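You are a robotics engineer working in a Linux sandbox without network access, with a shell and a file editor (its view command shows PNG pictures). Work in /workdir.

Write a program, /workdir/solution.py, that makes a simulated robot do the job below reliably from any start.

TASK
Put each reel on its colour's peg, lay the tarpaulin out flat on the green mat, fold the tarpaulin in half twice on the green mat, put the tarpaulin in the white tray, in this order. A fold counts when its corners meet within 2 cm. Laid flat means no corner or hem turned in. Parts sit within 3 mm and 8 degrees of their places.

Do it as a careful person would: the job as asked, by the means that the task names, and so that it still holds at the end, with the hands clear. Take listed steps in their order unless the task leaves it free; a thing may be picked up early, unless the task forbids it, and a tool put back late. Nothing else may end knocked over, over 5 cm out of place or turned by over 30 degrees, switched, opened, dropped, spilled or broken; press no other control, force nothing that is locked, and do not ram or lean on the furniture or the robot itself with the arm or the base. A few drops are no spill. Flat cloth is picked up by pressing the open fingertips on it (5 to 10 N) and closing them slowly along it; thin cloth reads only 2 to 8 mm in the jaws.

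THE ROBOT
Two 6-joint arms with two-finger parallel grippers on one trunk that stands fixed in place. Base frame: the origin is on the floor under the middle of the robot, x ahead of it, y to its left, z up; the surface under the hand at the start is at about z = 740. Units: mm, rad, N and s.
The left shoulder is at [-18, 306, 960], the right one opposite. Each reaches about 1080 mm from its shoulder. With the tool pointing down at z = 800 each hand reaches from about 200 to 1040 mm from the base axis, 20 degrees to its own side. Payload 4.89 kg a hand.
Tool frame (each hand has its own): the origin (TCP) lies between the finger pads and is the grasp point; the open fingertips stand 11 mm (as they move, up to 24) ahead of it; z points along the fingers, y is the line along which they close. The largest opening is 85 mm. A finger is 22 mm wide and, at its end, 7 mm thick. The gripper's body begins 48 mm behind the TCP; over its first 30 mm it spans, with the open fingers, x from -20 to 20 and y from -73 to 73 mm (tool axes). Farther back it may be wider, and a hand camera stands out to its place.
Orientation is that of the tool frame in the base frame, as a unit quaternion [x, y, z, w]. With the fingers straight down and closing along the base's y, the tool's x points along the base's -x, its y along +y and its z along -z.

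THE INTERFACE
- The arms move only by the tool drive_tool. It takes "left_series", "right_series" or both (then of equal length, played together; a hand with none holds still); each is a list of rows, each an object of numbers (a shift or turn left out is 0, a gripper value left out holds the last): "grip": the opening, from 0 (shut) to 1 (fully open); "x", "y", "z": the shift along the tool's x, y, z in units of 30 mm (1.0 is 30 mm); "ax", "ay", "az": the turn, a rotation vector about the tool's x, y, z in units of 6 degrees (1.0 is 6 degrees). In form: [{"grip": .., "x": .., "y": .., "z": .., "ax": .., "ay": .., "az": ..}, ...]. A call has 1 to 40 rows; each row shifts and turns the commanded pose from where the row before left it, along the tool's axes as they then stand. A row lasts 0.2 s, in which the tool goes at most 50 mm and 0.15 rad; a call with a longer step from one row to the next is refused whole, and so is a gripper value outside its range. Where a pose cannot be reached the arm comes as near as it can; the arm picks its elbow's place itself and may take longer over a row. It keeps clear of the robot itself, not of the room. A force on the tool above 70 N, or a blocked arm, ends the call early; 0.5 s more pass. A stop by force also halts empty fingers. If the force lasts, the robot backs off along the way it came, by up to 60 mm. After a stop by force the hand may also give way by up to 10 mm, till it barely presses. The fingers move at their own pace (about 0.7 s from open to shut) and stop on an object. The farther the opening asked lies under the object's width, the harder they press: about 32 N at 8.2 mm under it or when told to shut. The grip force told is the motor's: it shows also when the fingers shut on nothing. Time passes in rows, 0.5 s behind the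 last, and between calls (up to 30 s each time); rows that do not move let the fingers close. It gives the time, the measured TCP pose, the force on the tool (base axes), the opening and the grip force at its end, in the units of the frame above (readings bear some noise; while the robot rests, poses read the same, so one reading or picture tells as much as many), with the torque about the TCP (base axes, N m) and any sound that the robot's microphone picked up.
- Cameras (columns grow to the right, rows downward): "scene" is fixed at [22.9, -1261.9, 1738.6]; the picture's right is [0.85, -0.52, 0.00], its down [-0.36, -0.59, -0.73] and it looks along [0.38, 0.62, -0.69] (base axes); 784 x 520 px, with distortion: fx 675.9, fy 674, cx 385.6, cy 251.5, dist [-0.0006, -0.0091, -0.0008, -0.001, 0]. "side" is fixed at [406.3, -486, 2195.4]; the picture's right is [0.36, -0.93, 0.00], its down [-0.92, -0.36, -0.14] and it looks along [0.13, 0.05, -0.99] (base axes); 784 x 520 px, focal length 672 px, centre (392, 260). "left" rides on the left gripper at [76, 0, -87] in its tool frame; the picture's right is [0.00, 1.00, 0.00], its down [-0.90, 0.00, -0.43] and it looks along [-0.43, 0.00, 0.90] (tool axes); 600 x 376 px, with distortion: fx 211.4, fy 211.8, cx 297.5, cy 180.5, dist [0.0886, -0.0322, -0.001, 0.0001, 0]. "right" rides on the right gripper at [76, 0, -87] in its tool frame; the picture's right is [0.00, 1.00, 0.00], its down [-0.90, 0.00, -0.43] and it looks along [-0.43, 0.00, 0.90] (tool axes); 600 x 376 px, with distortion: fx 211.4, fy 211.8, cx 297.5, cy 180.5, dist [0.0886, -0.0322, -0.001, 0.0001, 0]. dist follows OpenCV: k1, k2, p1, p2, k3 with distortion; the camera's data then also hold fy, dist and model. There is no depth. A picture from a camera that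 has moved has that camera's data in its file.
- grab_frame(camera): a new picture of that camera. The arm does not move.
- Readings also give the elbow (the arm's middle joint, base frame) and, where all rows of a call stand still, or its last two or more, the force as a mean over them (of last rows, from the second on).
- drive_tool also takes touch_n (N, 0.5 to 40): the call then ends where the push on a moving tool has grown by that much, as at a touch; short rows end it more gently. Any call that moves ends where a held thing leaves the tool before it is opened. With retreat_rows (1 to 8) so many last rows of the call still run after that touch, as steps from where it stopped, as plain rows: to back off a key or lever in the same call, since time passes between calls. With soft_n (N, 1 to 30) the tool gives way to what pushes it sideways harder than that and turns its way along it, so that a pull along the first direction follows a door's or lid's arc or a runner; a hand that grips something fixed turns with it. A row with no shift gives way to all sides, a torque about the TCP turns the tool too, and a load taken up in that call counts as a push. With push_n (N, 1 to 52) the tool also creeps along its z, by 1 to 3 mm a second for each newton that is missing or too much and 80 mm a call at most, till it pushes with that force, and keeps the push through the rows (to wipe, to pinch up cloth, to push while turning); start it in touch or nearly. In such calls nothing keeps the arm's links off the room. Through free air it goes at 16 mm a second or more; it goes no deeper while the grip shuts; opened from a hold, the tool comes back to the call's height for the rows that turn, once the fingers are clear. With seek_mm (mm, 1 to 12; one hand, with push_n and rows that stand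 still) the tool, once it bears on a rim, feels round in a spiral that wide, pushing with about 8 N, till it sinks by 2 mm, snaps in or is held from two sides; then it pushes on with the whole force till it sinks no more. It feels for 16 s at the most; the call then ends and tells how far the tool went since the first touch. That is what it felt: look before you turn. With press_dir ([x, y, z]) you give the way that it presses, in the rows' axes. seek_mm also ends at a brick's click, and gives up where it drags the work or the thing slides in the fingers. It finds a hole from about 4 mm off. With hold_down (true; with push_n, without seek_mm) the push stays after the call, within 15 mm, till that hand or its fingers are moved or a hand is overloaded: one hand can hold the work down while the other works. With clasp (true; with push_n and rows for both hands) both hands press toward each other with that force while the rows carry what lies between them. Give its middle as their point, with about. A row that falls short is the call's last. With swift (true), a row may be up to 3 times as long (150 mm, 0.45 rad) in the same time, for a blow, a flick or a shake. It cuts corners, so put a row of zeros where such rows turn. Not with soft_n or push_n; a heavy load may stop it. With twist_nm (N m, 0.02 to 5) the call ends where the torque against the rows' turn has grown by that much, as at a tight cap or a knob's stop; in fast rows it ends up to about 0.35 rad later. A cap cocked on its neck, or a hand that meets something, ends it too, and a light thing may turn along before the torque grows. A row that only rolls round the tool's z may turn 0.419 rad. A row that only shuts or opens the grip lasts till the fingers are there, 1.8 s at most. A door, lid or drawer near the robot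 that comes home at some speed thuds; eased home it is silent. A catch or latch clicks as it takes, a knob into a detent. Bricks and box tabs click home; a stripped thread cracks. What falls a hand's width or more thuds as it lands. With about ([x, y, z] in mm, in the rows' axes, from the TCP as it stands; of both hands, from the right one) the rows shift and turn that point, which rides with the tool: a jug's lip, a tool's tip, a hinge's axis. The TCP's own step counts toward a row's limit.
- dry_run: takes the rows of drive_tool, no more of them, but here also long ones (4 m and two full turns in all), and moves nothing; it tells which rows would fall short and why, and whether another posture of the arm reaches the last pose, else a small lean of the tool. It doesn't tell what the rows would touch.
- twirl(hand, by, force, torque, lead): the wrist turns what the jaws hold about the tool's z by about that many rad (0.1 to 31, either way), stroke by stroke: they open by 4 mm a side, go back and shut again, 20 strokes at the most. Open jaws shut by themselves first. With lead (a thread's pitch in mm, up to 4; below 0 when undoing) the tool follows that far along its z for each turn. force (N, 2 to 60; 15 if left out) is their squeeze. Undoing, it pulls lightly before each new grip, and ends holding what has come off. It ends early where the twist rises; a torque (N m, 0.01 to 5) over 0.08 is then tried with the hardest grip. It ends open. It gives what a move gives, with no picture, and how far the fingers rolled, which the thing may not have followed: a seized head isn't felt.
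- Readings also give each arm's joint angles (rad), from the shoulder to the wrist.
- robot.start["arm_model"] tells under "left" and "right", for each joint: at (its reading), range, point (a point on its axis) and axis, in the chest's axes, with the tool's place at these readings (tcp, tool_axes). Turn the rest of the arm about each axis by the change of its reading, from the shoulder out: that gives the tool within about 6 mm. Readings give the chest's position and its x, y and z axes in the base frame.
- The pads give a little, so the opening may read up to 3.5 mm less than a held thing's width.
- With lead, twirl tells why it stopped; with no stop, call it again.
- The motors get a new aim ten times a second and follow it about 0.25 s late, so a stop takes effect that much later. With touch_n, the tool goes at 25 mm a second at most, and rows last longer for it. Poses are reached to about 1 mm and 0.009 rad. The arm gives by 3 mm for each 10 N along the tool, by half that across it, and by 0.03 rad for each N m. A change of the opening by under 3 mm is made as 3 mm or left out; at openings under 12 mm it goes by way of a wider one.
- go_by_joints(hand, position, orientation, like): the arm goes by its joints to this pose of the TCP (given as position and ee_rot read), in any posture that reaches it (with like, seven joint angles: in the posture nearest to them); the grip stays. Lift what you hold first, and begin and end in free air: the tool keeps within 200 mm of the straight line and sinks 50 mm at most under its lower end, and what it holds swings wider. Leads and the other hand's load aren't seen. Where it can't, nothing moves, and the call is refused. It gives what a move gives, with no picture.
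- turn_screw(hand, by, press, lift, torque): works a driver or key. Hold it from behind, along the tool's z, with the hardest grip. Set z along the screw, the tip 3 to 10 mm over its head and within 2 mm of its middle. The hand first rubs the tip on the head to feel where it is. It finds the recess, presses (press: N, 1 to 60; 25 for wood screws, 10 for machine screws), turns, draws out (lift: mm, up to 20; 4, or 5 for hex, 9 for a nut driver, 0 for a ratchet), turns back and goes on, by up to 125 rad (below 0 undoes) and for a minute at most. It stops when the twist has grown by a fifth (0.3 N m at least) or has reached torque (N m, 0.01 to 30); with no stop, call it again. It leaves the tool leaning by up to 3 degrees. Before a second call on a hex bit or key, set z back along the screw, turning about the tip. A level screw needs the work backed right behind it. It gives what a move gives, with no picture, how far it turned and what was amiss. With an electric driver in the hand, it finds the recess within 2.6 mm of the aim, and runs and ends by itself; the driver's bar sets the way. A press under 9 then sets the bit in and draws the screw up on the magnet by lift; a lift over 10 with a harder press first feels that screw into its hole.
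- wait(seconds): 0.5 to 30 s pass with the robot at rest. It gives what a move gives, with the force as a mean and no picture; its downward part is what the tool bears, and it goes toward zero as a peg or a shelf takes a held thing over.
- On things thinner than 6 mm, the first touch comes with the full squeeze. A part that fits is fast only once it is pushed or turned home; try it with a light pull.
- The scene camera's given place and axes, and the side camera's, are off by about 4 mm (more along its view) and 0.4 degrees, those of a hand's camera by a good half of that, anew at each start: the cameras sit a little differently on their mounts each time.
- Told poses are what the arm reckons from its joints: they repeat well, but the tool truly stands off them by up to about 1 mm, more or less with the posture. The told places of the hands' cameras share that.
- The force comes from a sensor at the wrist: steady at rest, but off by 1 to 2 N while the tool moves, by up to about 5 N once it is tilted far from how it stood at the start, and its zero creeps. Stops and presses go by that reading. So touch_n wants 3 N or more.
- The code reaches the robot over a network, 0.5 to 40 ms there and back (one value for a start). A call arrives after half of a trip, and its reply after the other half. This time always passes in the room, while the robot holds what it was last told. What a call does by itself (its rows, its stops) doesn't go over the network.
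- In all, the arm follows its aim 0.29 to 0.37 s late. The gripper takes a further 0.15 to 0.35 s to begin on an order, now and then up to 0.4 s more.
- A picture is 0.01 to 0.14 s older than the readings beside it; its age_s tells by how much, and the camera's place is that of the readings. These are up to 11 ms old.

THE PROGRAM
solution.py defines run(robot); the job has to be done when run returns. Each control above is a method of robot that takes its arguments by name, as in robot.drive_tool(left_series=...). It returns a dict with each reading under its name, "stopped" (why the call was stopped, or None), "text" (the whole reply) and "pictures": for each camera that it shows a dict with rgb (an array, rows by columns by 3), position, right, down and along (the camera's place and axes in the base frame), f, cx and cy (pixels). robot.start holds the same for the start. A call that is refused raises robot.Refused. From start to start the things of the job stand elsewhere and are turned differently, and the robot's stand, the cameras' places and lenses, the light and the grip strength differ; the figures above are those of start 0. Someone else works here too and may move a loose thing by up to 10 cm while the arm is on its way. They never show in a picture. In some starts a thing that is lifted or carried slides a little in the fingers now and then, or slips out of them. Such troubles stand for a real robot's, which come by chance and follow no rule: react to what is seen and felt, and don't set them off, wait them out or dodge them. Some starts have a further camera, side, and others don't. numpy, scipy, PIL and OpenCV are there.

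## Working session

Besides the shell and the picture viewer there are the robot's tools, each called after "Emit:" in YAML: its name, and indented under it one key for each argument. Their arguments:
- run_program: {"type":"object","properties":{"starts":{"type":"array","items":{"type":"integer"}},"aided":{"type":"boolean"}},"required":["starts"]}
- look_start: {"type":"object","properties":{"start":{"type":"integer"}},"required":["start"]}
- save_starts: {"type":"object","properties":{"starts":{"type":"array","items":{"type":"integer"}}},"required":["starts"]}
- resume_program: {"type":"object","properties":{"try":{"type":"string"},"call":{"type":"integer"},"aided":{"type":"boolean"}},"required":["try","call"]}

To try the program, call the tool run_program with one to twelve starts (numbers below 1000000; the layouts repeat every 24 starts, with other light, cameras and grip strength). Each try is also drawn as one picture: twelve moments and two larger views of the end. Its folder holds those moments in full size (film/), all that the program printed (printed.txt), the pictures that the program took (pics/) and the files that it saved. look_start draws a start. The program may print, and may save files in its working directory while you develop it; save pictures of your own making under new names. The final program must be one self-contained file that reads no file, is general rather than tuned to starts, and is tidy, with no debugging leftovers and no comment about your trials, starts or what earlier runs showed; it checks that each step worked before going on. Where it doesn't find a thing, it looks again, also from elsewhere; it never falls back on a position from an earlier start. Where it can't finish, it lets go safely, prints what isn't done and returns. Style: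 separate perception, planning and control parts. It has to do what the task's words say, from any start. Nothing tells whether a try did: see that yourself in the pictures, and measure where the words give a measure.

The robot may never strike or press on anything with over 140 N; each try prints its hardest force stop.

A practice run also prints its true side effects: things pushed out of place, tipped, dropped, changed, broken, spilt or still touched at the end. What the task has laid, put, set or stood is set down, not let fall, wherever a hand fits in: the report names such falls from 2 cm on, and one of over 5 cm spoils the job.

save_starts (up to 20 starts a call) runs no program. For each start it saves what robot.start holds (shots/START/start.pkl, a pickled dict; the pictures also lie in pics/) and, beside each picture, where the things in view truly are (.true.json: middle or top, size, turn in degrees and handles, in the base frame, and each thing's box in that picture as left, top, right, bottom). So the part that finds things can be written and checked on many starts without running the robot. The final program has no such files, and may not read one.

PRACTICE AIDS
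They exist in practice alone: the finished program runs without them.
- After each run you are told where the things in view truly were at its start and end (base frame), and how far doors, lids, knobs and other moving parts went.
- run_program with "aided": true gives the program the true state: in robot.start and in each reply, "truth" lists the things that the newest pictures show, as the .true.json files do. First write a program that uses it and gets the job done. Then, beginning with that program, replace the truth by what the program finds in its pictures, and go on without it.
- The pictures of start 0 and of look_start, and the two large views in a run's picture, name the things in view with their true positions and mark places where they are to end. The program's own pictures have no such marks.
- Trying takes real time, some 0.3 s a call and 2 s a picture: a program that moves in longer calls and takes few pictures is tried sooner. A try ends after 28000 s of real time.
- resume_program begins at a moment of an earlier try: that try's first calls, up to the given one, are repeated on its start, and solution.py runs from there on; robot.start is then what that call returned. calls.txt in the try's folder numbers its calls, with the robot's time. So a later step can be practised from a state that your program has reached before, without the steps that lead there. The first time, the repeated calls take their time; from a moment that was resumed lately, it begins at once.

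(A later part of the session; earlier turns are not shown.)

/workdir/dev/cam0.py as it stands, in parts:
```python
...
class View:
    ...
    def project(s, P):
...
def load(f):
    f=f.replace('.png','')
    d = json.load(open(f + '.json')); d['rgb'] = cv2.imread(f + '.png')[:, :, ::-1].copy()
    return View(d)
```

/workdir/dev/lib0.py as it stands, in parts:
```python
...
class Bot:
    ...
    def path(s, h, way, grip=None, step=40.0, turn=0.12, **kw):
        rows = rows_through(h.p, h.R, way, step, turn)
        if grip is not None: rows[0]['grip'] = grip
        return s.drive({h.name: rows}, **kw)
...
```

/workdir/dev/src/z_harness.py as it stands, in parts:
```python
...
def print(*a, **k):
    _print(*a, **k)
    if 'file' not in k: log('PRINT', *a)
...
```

View /workdir/dev/o.jpg

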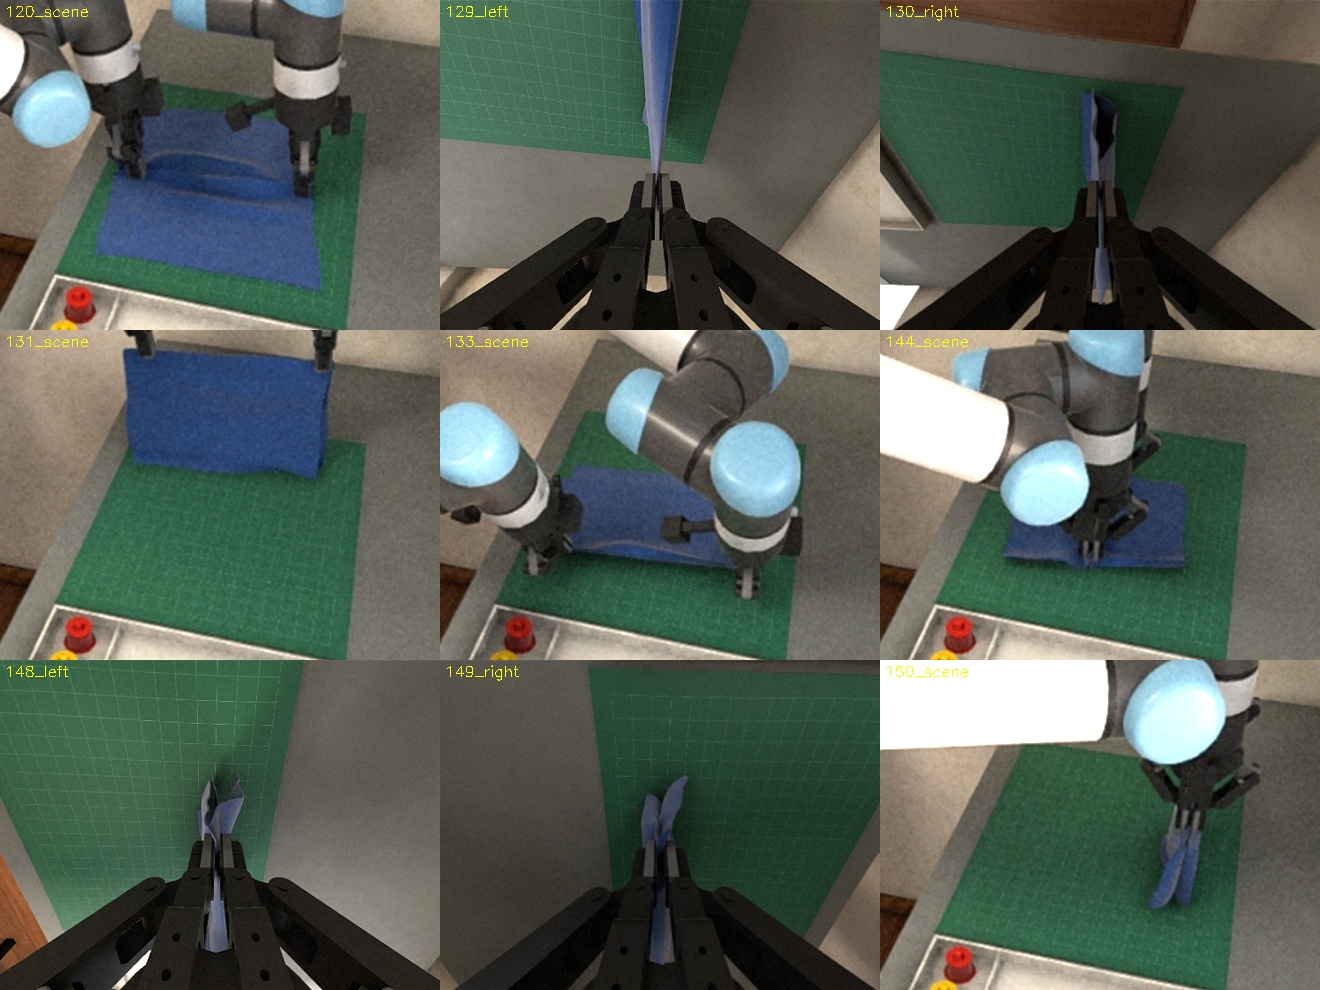

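```bash
cd /workdir; python3 - <<'E'
import sys,cv2,numpy as np
sys.path.insert(0,'dev')
ims=[]
for f,(x,y) in [('014_start18/pics/130_right',(300,150)),('014_start18/pics/148_left',(300,150)),('014_start18/pics/149_right',(300,150)),('014_start18/pics/181_left',(300,130))]:
    im=cv2.imread(f'runs/{f}.png'); s=0.27; W=H=600
    im=cv2.warpAffine(im,np.array([[s,0,x-s*W/2],[0,s,y-s*H/2]]),(W,H),flags=cv2.WARP_INVERSE_MAP|cv2.INTER_LANCZOS4)
    ims.append(cv2.convertScaleAbs(im,alpha=1.9))
cv2.imwrite('dev/o.jpg',np.vstack([np.hstack(ims[i:i+2]) for i in range(0,4,2)]))
E
python3 - <<'E'
import json
t=json.load(open('/workdir/shots/18/pics/000_scene.true.json'))
print([x for x in (t if isinstance(t,list) else t['things']) if 'tarp' in x['name'] or 'red' in x['name']])
E
```

```text
[{'name': 'red strap reel', 'centre': [677.0, 11.0, 755.0], 'size': [29.0, 29.0, 26.0], 'yaw': -164.0, 'tilt': 0, 'foot_top_z': [742.0, 768.0], 'box': [404, 279, 419, 300]}, {'name': 'tarpaulin', 'centre': [768.0, 454.0, 741.0], 'corners': [[570.0, 350.0, 744.0], [927.0, 301.0, 741.0], [971.0, 567.0, 741.0], [628.0, 599.0, 763.0]], 'top_z': 763.0, 'own_corners': [[971.0, 567.0, 741.0], [628.0, 599.0, 763.0], [570.0, 350.0, 744.0], [927.0, 301.0, 741.0]], 'lies_open': 1.0, 'box': [400, 142, 563, 228]}]
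```

View /workdir/dev/o.jpg

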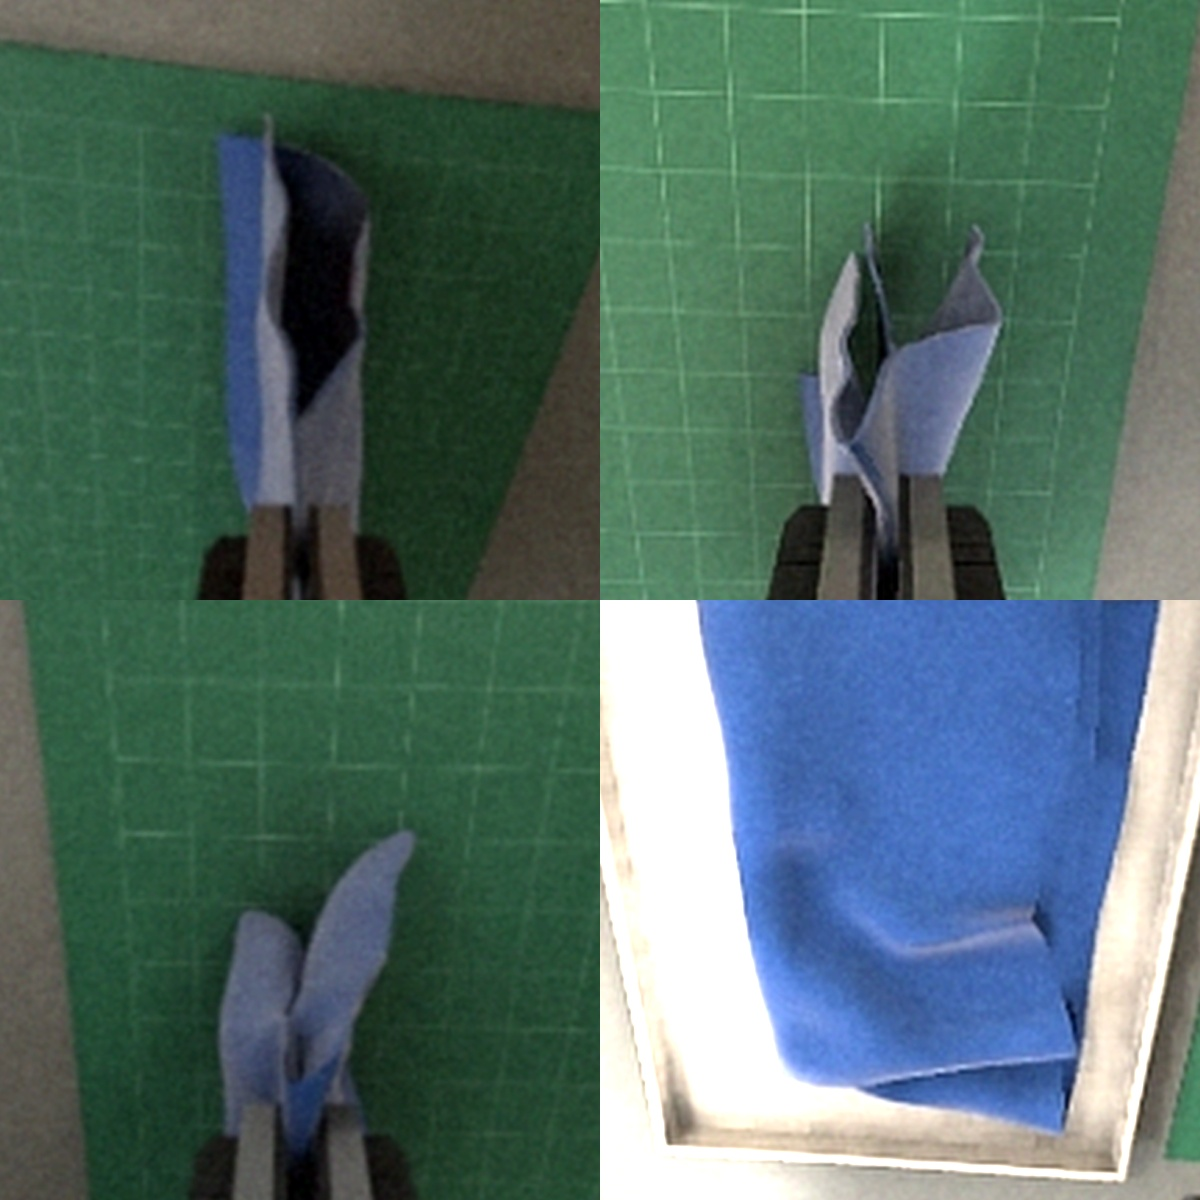

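```bash
cd /workdir; for r in runs/00[5-9]_* runs/01[0-2]_*; do echo == $r; cat $r/log.txt $r/printed.txt 2>/dev/null | grep -i -E "gap|MAX|corner|tarp" | cut -c1-200 | awk 'NR<=9'; done | head -70
```

```text
== runs/005_start4
TARP above [714.0, 602.0, 741.0] [[901.0, 741.0, 738.0], [541.0, 741.0, 739.0], [532.0, 471.0, 744.0], [893.0, 472.0, 743.0]] top 745.0 open 1.0 {}
TARP touch [714.0, 602.0, 741.0] [[901.0, 741.0, 738.0], [541.0, 741.0, 739.0], [532.0, 471.0, 744.0], [893.0, 472.0, 743.0]] top 745.0 open 1.0 {}
TARP pinched [715.0, 593.0, 742.0] [[902.0, 721.0, 741.0], [541.0, 718.0, 741.0], [573.0, 450.0, 744.0], [859.0, 454.0, 743.0]] top 758.0 open 0.93 {}
TARP lift [714.0, 592.0, 743.0] [[902.0, 719.0, 741.0], [541.0, 718.0, 741.0], [572.0, 450.0, 744.0], [857.0, 452.0, 743.0]] top 769.0 open 0.93 {}
TARP drag [714.0, 455.0, 746.0] [[867.0, 595.0, 741.0], [594.0, 601.0, 741.0], [561.0, 333.0, 744.0], [861.0, 325.0, 743.0]] top 769.0 open 0.83 {}
TARP drag [715.0, 306.0, 746.0] [[866.0, 445.0, 743.0], [602.0, 455.0, 743.0], [560.0, 188.0, 744.0], [860.0, 175.0, 743.0]] top 770.0 open 0.82 {}
TARP twist [716.0, 303.0, 746.0] [[868.0, 438.0, 743.0], [602.0, 450.0, 743.0], [567.0, 183.0, 744.0], [851.0, 168.0, 743.0]] top 773.0 open 0.8 {}
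TARP released [717.0, 297.0, 745.0] [[871.0, 435.0, 743.0], [607.0, 450.0, 743.0], [554.0, 186.0, 744.0], [868.0, 164.0, 743.0]] top 766.0 open 0.83 {}
== runs/006_start4
TARP above [717.0, 297.0, 745.0] [[871.0, 435.0, 743.0], [607.0, 450.0, 743.0], [554.0, 186.0, 744.0], [868.0, 164.0, 743.0]] top 766.0 open 0.83 {}
TARP pinched [722.0, 289.0, 745.0] [[892.0, 417.0, 742.0], [594.0, 438.0, 743.0], [554.0, 199.0, 742.0], [868.0, 172.0, 743.0]] top 766.0 open 0.85 {}
TARP lifted [714.0, 264.0, 911.0] [[899.0, 240.0, 778.0], [542.0, 283.0, 780.0], [532.0, 263.0, 1002.0], [855.0, 222.0, 985.0]] top 1023.0 open 0.15 {}
TARP turned [650.0, 220.0, 837.0] [[765.0, 292.0, 745.0], [576.0, 213.0, 791.0], [610.0, 178.0, 1007.0], [691.0, 232.0, 743.0]] top 1027.0 open 0.15 {}
TARP laid [711.0, 178.0, 759.0] [[724.0, 322.0, 744.0], [766.0, 74.0, 743.0], [613.0, 113.0, 745.0], [723.0, 221.0, 743.0]] top 791.0 open 0.27 {}
TARP open [714.0, 177.0, 756.0] [[724.0, 322.0, 744.0], [765.0, 73.0, 744.0], [623.0, 109.0, 745.0], [723.0, 222.0, 743.0]] top 782.0 open 0.28 {}
TARP released [714.0, 177.0, 756.0] [[724.0, 322.0, 744.0], [765.0, 73.0, 744.0], [609.0, 106.0, 746.0], [723.0, 221.0, 743.0]] top 782.0 open 0.29 {}
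== runs/007_start4
TARP pressed [714.0, 602.0, 741.0] [[901.0, 741.0, 738.0], [541.0, 741.0, 739.0], [532.0, 471.0, 744.0], [893.0, 472.0, 743.0]] top 744.0 open 1.0 {}
TARP s1 [732.0, 535.0, 742.0] [[937.0, 644.0, 741.0], [580.0, 697.0, 741.0], [534.0, 431.0, 744.0], [892.0, 392.0, 743.0]] top 756.0 open 1.0 {}
TARP s2 [733.0, 417.0, 742.0] [[967.0, 423.0, 741.0], [672.0, 631.0, 741.0], [509.0, 415.0, 742.0], [803.0, 207.0, 743.0]] top 745.0 open 1.0 {}
TARP s3 [690.0, 298.0, 743.0] [[848.0, 126.0, 743.0], [809.0, 485.0, 743.0], [539.0, 462.0, 744.0], [577.0, 111.0, 743.0]] top 753.0 open 1.0 {}
TARP s4 [690.0, 298.0, 743.0] [[848.0, 126.0, 743.0], [809.0, 485.0, 743.0], [540.0, 463.0, 744.0], [579.0, 108.0, 743.0]] top 745.0 open 1.0 {}
== runs/008_start4
TARP start [690.0, 298.0, 743.0] [[848.0, 126.0, 743.0], [809.0, 485.0, 743.0], [540.0, 463.0, 744.0], [579.0, 108.0, 743.0]] top 745.0 open 1.0 {}
TARP pinched [689.0, 294.0, 744.0] [[848.0, 126.0, 743.0], [775.0, 479.0, 743.0], [562.0, 466.0, 743.0], [579.0, 107.0, 743.0]] top 764.0 open 0.94 {}
TARP a [694.0, 274.0, 779.0] [[848.0, 129.0, 743.0], [693.0, 402.0, 790.0], [685.0, 395.0, 781.0], [578.0, 122.0, 743.0]] top 872.0 open 0.63 {}
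TARP b [701.0, 231.0, 779.0] [[849.0, 129.0, 743.0], [717.0, 319.0, 819.0], [697.0, 298.0, 797.0], [579.0, 125.0, 743.0]] top 873.0 open 0.45 {}
TARP c [703.0, 208.0, 752.0] [[849.0, 129.0, 743.0], [768.0, 232.0, 747.0], [672.0, 251.0, 769.0], [578.0, 125.0, 743.0]] top 790.0 open 0.42 {}
TARP open [704.0, 206.0, 750.0] [[848.0, 129.0, 743.0], [781.0, 231.0, 750.0], [673.0, 248.0, 770.0], [578.0, 125.0, 743.0]] top 783.0 open 0.42 {}
TARP away [704.0, 206.0, 750.0] [[848.0, 129.0, 743.0], [781.0, 231.0, 750.0], [673.0, 248.0, 769.0], [578.0, 125.0, 743.0]] top 783.0 open 0.42 {}
TARP end [704.0, 206.0, 750.0] [[848.0, 129.0, 743.0], [781.0, 231.0, 750.0], [673.0, 248.0, 769.0], [578.0, 125.0, 743.0]] top 783.0 open 0.42 {}
== runs/009_start4
TARP start [690.0, 298.0, 743.0] [[848.0, 126.0, 743.0], [809.0, 485.0, 743.0], [540.0, 463.0, 744.0], [579.0, 108.0, 743.0]] top 745.0 open 1.0 {}
TARP pinched [689.0, 297.0, 744.0] [[845.0, 143.0, 743.0], [806.0, 467.0, 743.0], [537.0, 437.0, 744.0], [575.0, 130.0, 743.0]] top 764.0 open 0.92 {}
TARP a [687.0, 293.0, 767.0] [[843.0, 176.0, 743.0], [806.0, 427.0, 743.0], [537.0, 399.0, 744.0], [574.0, 160.0, 743.0]] top 834.0 open 0.71 {}
TARP b [684.0, 353.0, 850.0] [[832.0, 359.0, 762.0], [811.0, 361.0, 765.0], [541.0, 367.0, 778.0], [564.0, 337.0, 762.0]] top 943.0 open 0.09 {}
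TARP c [686.0, 324.0, 801.0] [[831.0, 367.0, 743.0], [809.0, 370.0, 743.0], [542.0, 342.0, 743.0], [562.0, 346.0, 743.0]] top 887.0 open 0.17 {}
TARP d [691.0, 244.0, 745.0] [[832.0, 342.0, 743.0], [811.0, 343.0, 743.0], [543.0, 311.0, 745.0], [563.0, 319.0, 743.0]] top 766.0 open 0.51 {}
TARP open [691.0, 244.0, 744.0] [[832.0, 342.0, 743.0], [811.0, 343.0, 743.0], [543.0, 312.0, 745.0], [563.0, 319.0, 743.0]] top 758.0 open 0.53 {}
TARP end [691.0, 244.0, 744.0] [[832.0, 342.0, 743.0], [811.0, 343.0, 743.0], [543.0, 312.0, 745.0], [563.0, 319.0, 743.0]] top 758.0 open 0.53 {}
== runs/010_start4
TARP start [691.0, 244.0, 744.0] [[832.0, 342.0, 743.0], [811.0, 343.0, 743.0], [543.0, 312.0, 745.0], [563.0, 319.0, 743.0]] top 758.0 open 0.53 {}
TARP pinched [693.0, 244.0, 745.0] [[815.0, 341.0, 743.0], [790.0, 341.0, 744.0], [565.0, 313.0, 745.0], [583.0, 323.0, 743.0]] top 767.0 open 0.46 {}
TARP a [693.0, 244.0, 770.0] [[787.0, 335.0, 743.0], [762.0, 337.0, 743.0], [613.0, 326.0, 746.0], [623.0, 330.0, 743.0]] top 826.0 open 0.33 {}
TARP b [744.0, 249.0, 831.0] [[754.0, 328.0, 745.0], [756.0, 336.0, 775.0], [728.0, 325.0, 767.0], [731.0, 335.0, 772.0]] top 901.0 open 0.09 {}
TARP d [653.0, 240.0, 751.0] [[737.0, 325.0, 744.0], [709.0, 331.0, 744.0], [652.0, 313.0, 743.0], [705.0, 322.0, 743.0]] top 772.0 open 0.24 {}
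TARP end [656.0, 241.0, 751.0] [[738.0, 330.0, 743.0], [710.0, 335.0, 744.0], [653.0, 314.0, 743.0], [706.0, 326.0, 743.0]] top 768.0 open 0.27 {}
== runs/011_start4
TARP start [690.0, 298.0, 743.0] [[848.0, 126.0, 743.0], [809.0, 485.0, 743.0], [540.0, 463.0, 744.0], [579.0, 108.0, 743.0]] top 745.0 open 1.0 {}
TARP pinched [691.0, 296.0, 745.0] [[849.0, 157.0, 743.0], [811.0, 455.0, 743.0], [541.0, 431.0, 744.0], [579.0, 136.0, 743.0]] top 775.0 open 0.86 {}
TARP a [691.0, 294.0, 772.0] [[844.0, 194.0, 743.0], [817.0, 407.0, 743.0], [547.0, 395.0, 744.0], [576.0, 174.0, 743.0]] top 849.0 open 0.63 {}
TARP b [685.0, 355.0, 849.0] [[824.0, 373.0, 762.0], [816.0, 383.0, 766.0], [550.0, 335.0, 763.0], [562.0, 333.0, 767.0]] top 942.0 open 0.09 {}
TARP d [698.0, 227.0, 746.0] [[834.0, 320.0, 743.0], [823.0, 326.0, 743.0], [554.0, 303.0, 745.0], [566.0, 290.0, 743.0]] top 782.0 open 0.48 {}
TARP fold1 [699.0, 226.0, 744.0] [[834.0, 321.0, 743.0], [824.0, 327.0, 743.0], [555.0, 303.0, 745.0], [567.0, 291.0, 743.0]] top 760.0 open 0.53 {}
GAPS fold1 {'01': [10.0, -6.0, 0.0], '23': [-12.0, 12.0, 2.0]}
TARP pinched [700.0, 228.0, 747.0] [[798.0, 327.0, 743.0], [784.0, 332.0, 743.0], [587.0, 307.0, 744.0], [595.0, 293.0, 743.0]] top 774.0 open 0.4 {}
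TARP a [700.0, 228.0, 771.0] [[767.0, 326.0, 743.0], [753.0, 330.0, 743.0], [613.0, 310.0, 745.0], [622.0, 295.0, 743.0]] top 827.0 open 0.31 {}
== runs/012_start4
TARP start [691.0, 244.0, 744.0] [[832.0, 342.0, 743.0], [811.0, 343.0, 743.0], [543.0, 312.0, 745.0], [563.0, 319.0, 743.0]] top 758.0 open 0.53 {}
TARP after [691.0, 244.0, 744.0] [[832.0, 342.0, 743.0], [811.0, 343.0, 743.0], [543.0, 312.0, 745.0], [563.0, 319.0, 743.0]] top 758.0 open 0.53 {}
GAPS  {'01': [21.0, -1.0, 0.0], '23': [-20.0, -7.0, 2.0]}
TARP after [693.0, 244.0, 744.0] [[834.0, 342.0, 743.0], [813.0, 343.0, 743.0], [544.0, 313.0, 745.0], [565.0, 321.0, 743.0]] top 758.0 open 0.53 {}
GAPS  {'01': [21.0, -1.0, 0.0], '23': [-21.0, -8.0, 2.0]}
TARP after [699.0, 246.0, 744.0] [[843.0, 341.0, 743.0], [822.0, 342.0, 743.0], [553.0, 318.0, 745.0], [573.0, 325.0, 743.0]] top 758.0 open 0.53 {}
GAPS  {'01': [21.0, -1.0, 0.0], '23': [-20.0, -7.0, 2.0]}
TARP after [701.0, 246.0, 744.0] [[845.0, 340.0, 743.0], [825.0, 342.0, 743.0], [555.0, 320.0, 745.0], [576.0, 326.0, 743.0]] top 758.0 open 0.52 {}
GAPS  {'01': [20.0, -2.0, 0.0], '23': [-21.0, -6.0, 2.0]}
```

```bash
cd /workdir; for s in 8 10 22 23; do echo == $s; grep -B7 -A1 -m1 "PRINT" runs/014_start$s/log.txt | cut -c1-200; done; python3 - <<'E'
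import sys,cv2,numpy as np,glob
sys.path.insert(0,'dev')
from cam0 import load
ims=[]
for s,P in [(8,(451,-152,759)),(10,(602,-190,759)),(22,(670,147,757)),(23,(758,-34,760))]:
    fs=sorted(glob.glob(f'runs/014_start{s}/pics/*.png')); P=np.array(P,float)
    vs=[load(f) for f in fs[-6:]]
    for v in [min(vs,key=lambda v:np.linalg.norm(v.c-P)),max(vs,key=lambda v:np.linalg.norm(v.c-P))]:
        u=v.project(P[None])[0]; W=H=320; k=v.fx/np.linalg.norm(v.c-P)*130/W
        im=cv2.warpAffine(v.rgb[:,:,::-1],np.array([[k,0,u[0]-k*W/2],[0,k,u[1]-k*H/2]]),(W,H),flags=cv2.WARP_INVERSE_MAP|cv2.INTER_LANCZOS4)
        ims.append(cv2.convertScaleAbs(im,alpha=1.5))
cv2.imwrite('dev/o.jpg',np.vstack([np.hstack(ims[0::2]),np.hstack(ims[1::2])]))
E
```

```text
== 8
  #31 t49.0 r85 4 rows {'touch_n': 8} ('l', [508.3, 63.4, 770.5], [-0.1, 0.6, 0.1], 50.5) 
  #32 t51.1 r89 1 rows {} ('l', [508.2, 63.4, 770.5], [0.0, 0.5, 0.1], 28.8) 
  #33 t52.6 r93 3 rows {} ('l', [508.5, 63.3, 818.1], [0.1, 1.0, -0.1], 28.8) 
  #34 t55.2 r96 12 rows {} ('l', [456.1, -222.1, 819.2], [0.3, 0.9, 0.3], 21.7) STOP stopped in row 10 (left hand): the held thing left the tool; the commanded pose is now the measured one
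  #35 t56.7 r99 1 rows {} ('l', [456.2, -222.3, 828.2], [0.3, 1.0, -0.5], 38.4) 
  #36 t59.8 r103 12 rows {} ('l', [507.4, -193.9, 994.7], [0.2, 1.0, 0.0], 85.2) 
  #37 grab left
PRINT green reel, once more: stopped in row 10 (left hand): the held thing left the tool; the commanded pose is now the measured one
  #38 t62.5 r108 9 rows {} ('l', [549.0, 138.0, 1123.6], [0.1, 0.1, 0.0], 85.2) 
== 10
  #16 t27.6 r38 4 rows {'touch_n': 8} ('l', [712.8, 147.8, 770.8], [0.2, 0.4, 0.6], 50.6) 
  #17 t29.6 r45 1 rows {} ('l', [712.8, 147.8, 770.8], [0.2, 0.3, 0.4], 28.8) 
  #18 t30.9 r47 3 rows {} ('l', [713.2, 148.5, 817.8], [-0.6, 0.1, -0.8], 28.8) 
  #19 t34.2 r53 12 rows {} ('l', [593.1, -286.3, 818.9], [0.1, -0.2, -0.1], 20.5) STOP stopped in row 12 (left hand): the held thing left the tool; the commanded pose is now the measured one
  #20 t35.8 r55 1 rows {} ('l', [592.9, -286.6, 828.1], [-0.1, 0.0, -0.2], 38.4) 
  #21 t38.8 r57 12 rows {} ('l', [651.9, -144.2, 995.4], [-0.3, -0.4, 0.3], 85.1) 
  #22 grab left
PRINT black reel, once more: stopped in row 12 (left hand): the held thing left the tool; the commanded pose is now the measured one
  #23 t41.5 r62 9 rows {} ('l', [691.2, 188.6, 1125.6], [0.1, -0.2, 0.1], 85.1) 
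== 22
  #13 t23.2 r35 12 rows {} ('l', [648.9, 70.8, 826.5], [-0.3, -0.5, -0.3], 85.2) 
  #14 grab left
TAKE left [654.1 145.2 771. ] -90.0 true [[654.0, 146.0, 755.0]]
  #15 t24.9 r40 2 rows {} ('l', [654.0, 144.6, 818.0], [-0.2, -0.4, -0.2], 50.4) 
  #16 t27.4 r43 4 rows {'touch_n': 8} ('l', [653.7, 145.5, 771.1], [-0.1, 0.3, 0.2], 50.4) 
  #17 t29.4 r46 1 rows {} ('l', [653.7, 145.5, 771.0], [0.2, 0.0, 0.3], 28.8) 
  #18 t30.9 r49 3 rows {} ('l', [653.9, 145.3, 817.9], [-0.7, 0.2, 0.1], 18.4) STOP stopped in row 3 (left hand): the held thing left the tool; the commanded pose is now the measured one
PRINT black reel, once more: the fingers missed it
  #19 t31.7 r51 1 rows {} ('l', [653.8, 145.7, 828.9], [-0.3, 0.3, -0.3], 21.2) ('r', [469.9, -403.9, 1040.9], [0.0, 0.2, -0.3], 85.2) 
== 23
  #58 t99.4 r178 4 rows {'touch_n': 8} ('l', [828.0, 97.3, 771.5], [-0.1, -0.2, 0.2], 50.3) 
  #59 t101.2 r180 1 rows {} ('l', [827.9, 97.3, 771.5], [-0.7, -0.3, 0.0], 28.1) 
  #60 t102.4 r183 3 rows {} ('l', [828.4, 97.5, 818.5], [-0.4, 0.0, -0.8], 28.1) 
  #61 t104.0 r187 6 rows {} ('l', [690.0, -97.9, 817.2], [-0.8, -0.3, 0.0], 20.4) STOP stopped in row 6 (left hand): the held thing left the tool; the commanded pose is now the measured one
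  #62 t105.4 r189 1 rows {} ('l', [689.9, -97.9, 828.1], [0.0, 0.0, -0.3], 38.4) 
  #63 t108.4 r192 12 rows {} ('l', [743.3, -92.9, 995.7], [-0.2, -0.5, -0.2], 85.2) 
  #64 grab left
PRINT red reel, once more: stopped in row 6 (left hand): the held thing left the tool; the commanded pose is now the measured one
  #65 t110.9 r198 9 rows {} ('l', [793.4, 232.9, 1125.6], [-1.0, -0.7, 0.4], 85.2) 
```

View /workdir/dev/o.jpg

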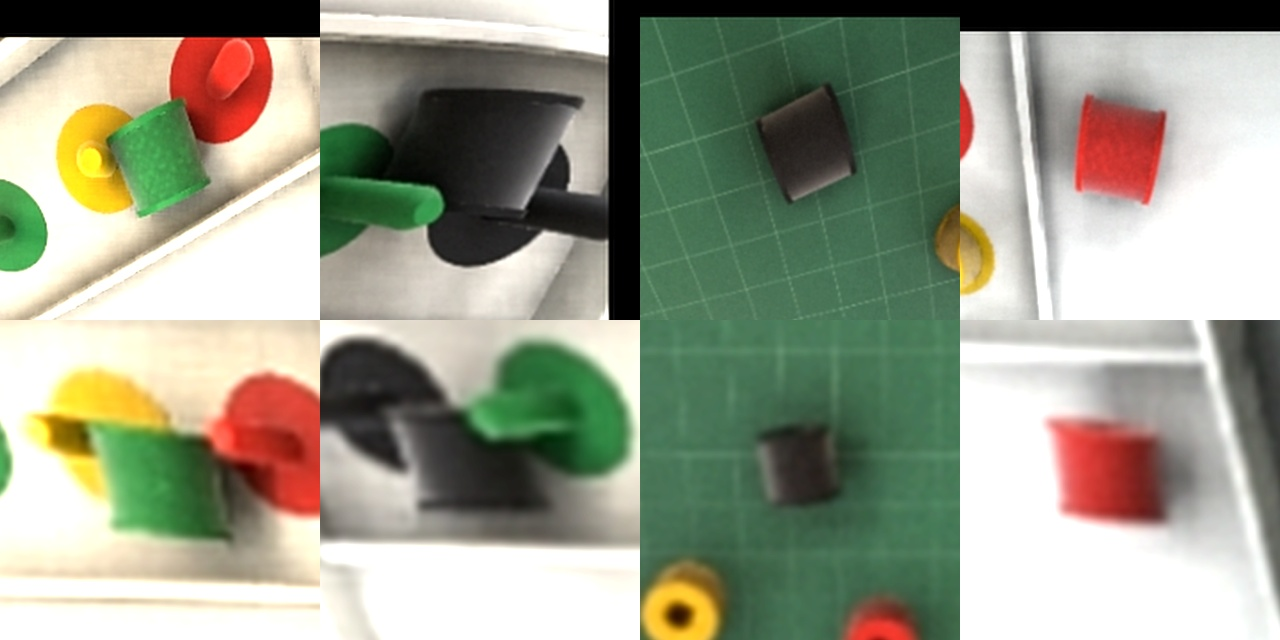

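```bash
cd /workdir; cat dev/lp.py; sed -n 1,40p dev/t7.py; python3 - <<'E'
import pickle
s=pickle.load(open('/workdir/shots/8/start.pkl','rb'))
print(s.keys())
E
python3 - <<'E'
import sys,cv2,numpy as np,glob
sys.path.insert(0,'/workdir/dev')
from cam0 import load
ims=[]
for f,P in [('014_start8/pics/010_left.png',(440,-195)),('014_start14/pics/086_left.png',(440,-150))]:
    f='/workdir/runs/'+f
    if not glob.glob(f): f=sorted(glob.glob(f[:f.rfind('/')]+'/*.png'))[6]
    v=load(f); W=600; S=240; g=(np.arange(W)-W/2)*S/W
    for z in (745,776):
        Q=np.stack(np.broadcast_arrays(P[0]-g[:,None],P[1]-g[None,:],float(z)),-1)
        u=v.project(Q.reshape(-1,3)).reshape(W,W,2).astype(np.float32)
        im=cv2.remap(np.ascontiguousarray(v.rgb[:,:,::-1]),u,None,cv2.INTER_CUBIC)[130:470]
        for k in range(-60,61,20): cv2.line(im,(0,int(170+k*2.5)),(12,int(170+k*2.5)),(0,0,255),1)
        ims.append(im)
cv2.imwrite('/workdir/dev/o.jpg',np.vstack([np.hstack(ims[:2]),np.hstack(ims[2:])]))
E
```

```text
import sys,pickle,json,glob,time,os
exec(''.join(open(f).read() for f in sorted(glob.glob('/workdir/dev/src/[a-e]_*.py'))))
np.set_printoptions(precision=2,suppress=True,linewidth=200)
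def pic(f):
    f=f.replace('.png',''); d=json.load(open(f+'.json')); d['rgb']=cv2.imread(f+'.png')[:,:,::-1].copy()
    return View(f.split('_')[-1],d)
def show(ims,cols=None,name='dev/o.jpg'):
    ims=[np.uint8(np.clip(i if i.ndim==3 else np.repeat(i[...,None],3,2),0,1)*255)[:,:,::-1] for i in map(np.float32,ims)]
    h=max(i.shape[0] for i in ims); w=max(i.shape[1] for i in ims)
    ims=[cv2.copyMakeBorder(i,0,h-i.shape[0]+2,0,w-i.shape[1]+2,0) for i in ims]; cols=cols or len(ims)
    while len(ims)%cols: ims.append(np.zeros_like(ims[0]))
    cv2.imwrite('/workdir/'+name,np.vstack([np.hstack(ims[i:i+cols]) for i in range(0,len(ims),cols)]),[1,92])
import sys,pickle,json,glob,time
exec(''.join(open(f).read() for f in sorted(glob.glob('dev/src/[a-e]_*.py'))))
np.set_printoptions(precision=0,suppress=True,linewidth=200)
def rs(r): return None if r is None else f'[{space.mat.local(r.centre)} {math.degrees(r.angle-space.mat.angle):.0f}]'
def ps(p): return None if p is None else ' '.join(f'{h[0]}:{space.mat.local(p.spots[h])} y{math.degrees(yaw_and_lean(p.axes[h])[0]):.0f} l{length(yaw_and_lean(p.axes[h])[1]):.1f}' for h in p.spots)+f' ->{rs(p.result)}'
seen=set()
for i in range(24):
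    s=pickle.load(open(f'shots/{i}/start.pkl','rb'))
    T={}
    for f in glob.glob(f'shots/{i}/pics/*true.json'):
        for t in json.load(open(f))['things']: T.setdefault(t['name'],t)
    mat=Rect(T['green mat']['top'],math.radians(T['green mat']['yaw']+90),MAT_SIZE)
    tarp=np.array(T['tarpaulin']['centre'])
    space=Workspace(s,mat,tarp)
    o=Rect(mat.at(5,-335),mat.angle,TRAY_SIZE); tray=Tray(o,Rect(mat.at(43,-335),mat.angle,(242,198)))
    reels={c:np.array(T[c+' strap reel']['centre']) for c in COLOURS}
    out=[]
    for k,c in enumerate(COLOURS):
        p=plan_reel(space,space.hands_near(mat.centre),reels[c],mat.at(-120,-335+(k-1.5)*49.2,745),[reels[d] for d in COLOURS[k+1:]],tray)
        out.append(p and f'{p.hand[0]}{math.degrees(p.yaw):.0f}/{math.degrees(yaw_and_lean(p.place_axes)[0]):.0f}/{length(yaw_and_lean(p.place_axes)[1]):.1f}')
    t=time.time()
    now=Rect(tarp,mat.angle+math.pi/2,TARP_SIZE)
    pl=place_for_fold(space,now,0,mat.centre); sl=pl and plan_slide(space,now,pl)
    print(i,mat.centre[:2],out,'slide',sl and (sl.hand,mat.local(sl.poses[0].p)),rs(pl))
    if tuple(mat.centre) in seen or not pl: continue
    seen.add(tuple(mat.centre))
    f1=plan_fold(space,pl.corners(),0); print('    f1',ps(f1))
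    r=f1.result; f2=plan_fold(space,r.corners(),1)
    if not f2:
        r=place_for_fold(space,r,1,r.centre); print('    move',rs(r)); f2=r and plan_fold(space,r.corners(),1)
    print('    f2',ps(f2))
    if not f2: continue
    r=place_for_stowing(space,f2.result,tray); sl=plan_slide(space,f2.result,r)
    c=r.corners(); st=plan_stowing(space,Sheet(r,c,np.array([r.at(r.size[0]/2,0)]),1),tray)
    print('    stow',sl and sl.hand,rs(r),ps(st),round(time.time()-t,1))
dict_keys(['stopped', 'text', 'clock', 'left_position', 'left_ee_rot', 'left_force', 'left_torque', 'left_opening', 'left_grasp_force', 'left_joint angles', 'left_elbow', 'right_position', 'right_ee_rot', 'right_force', 'right_torque', 'right_opening', 'right_grasp_force', 'right_joint angles', 'right_elbow', 'chest position', 'chest axes', 'pictures', 'arm_model'])
```

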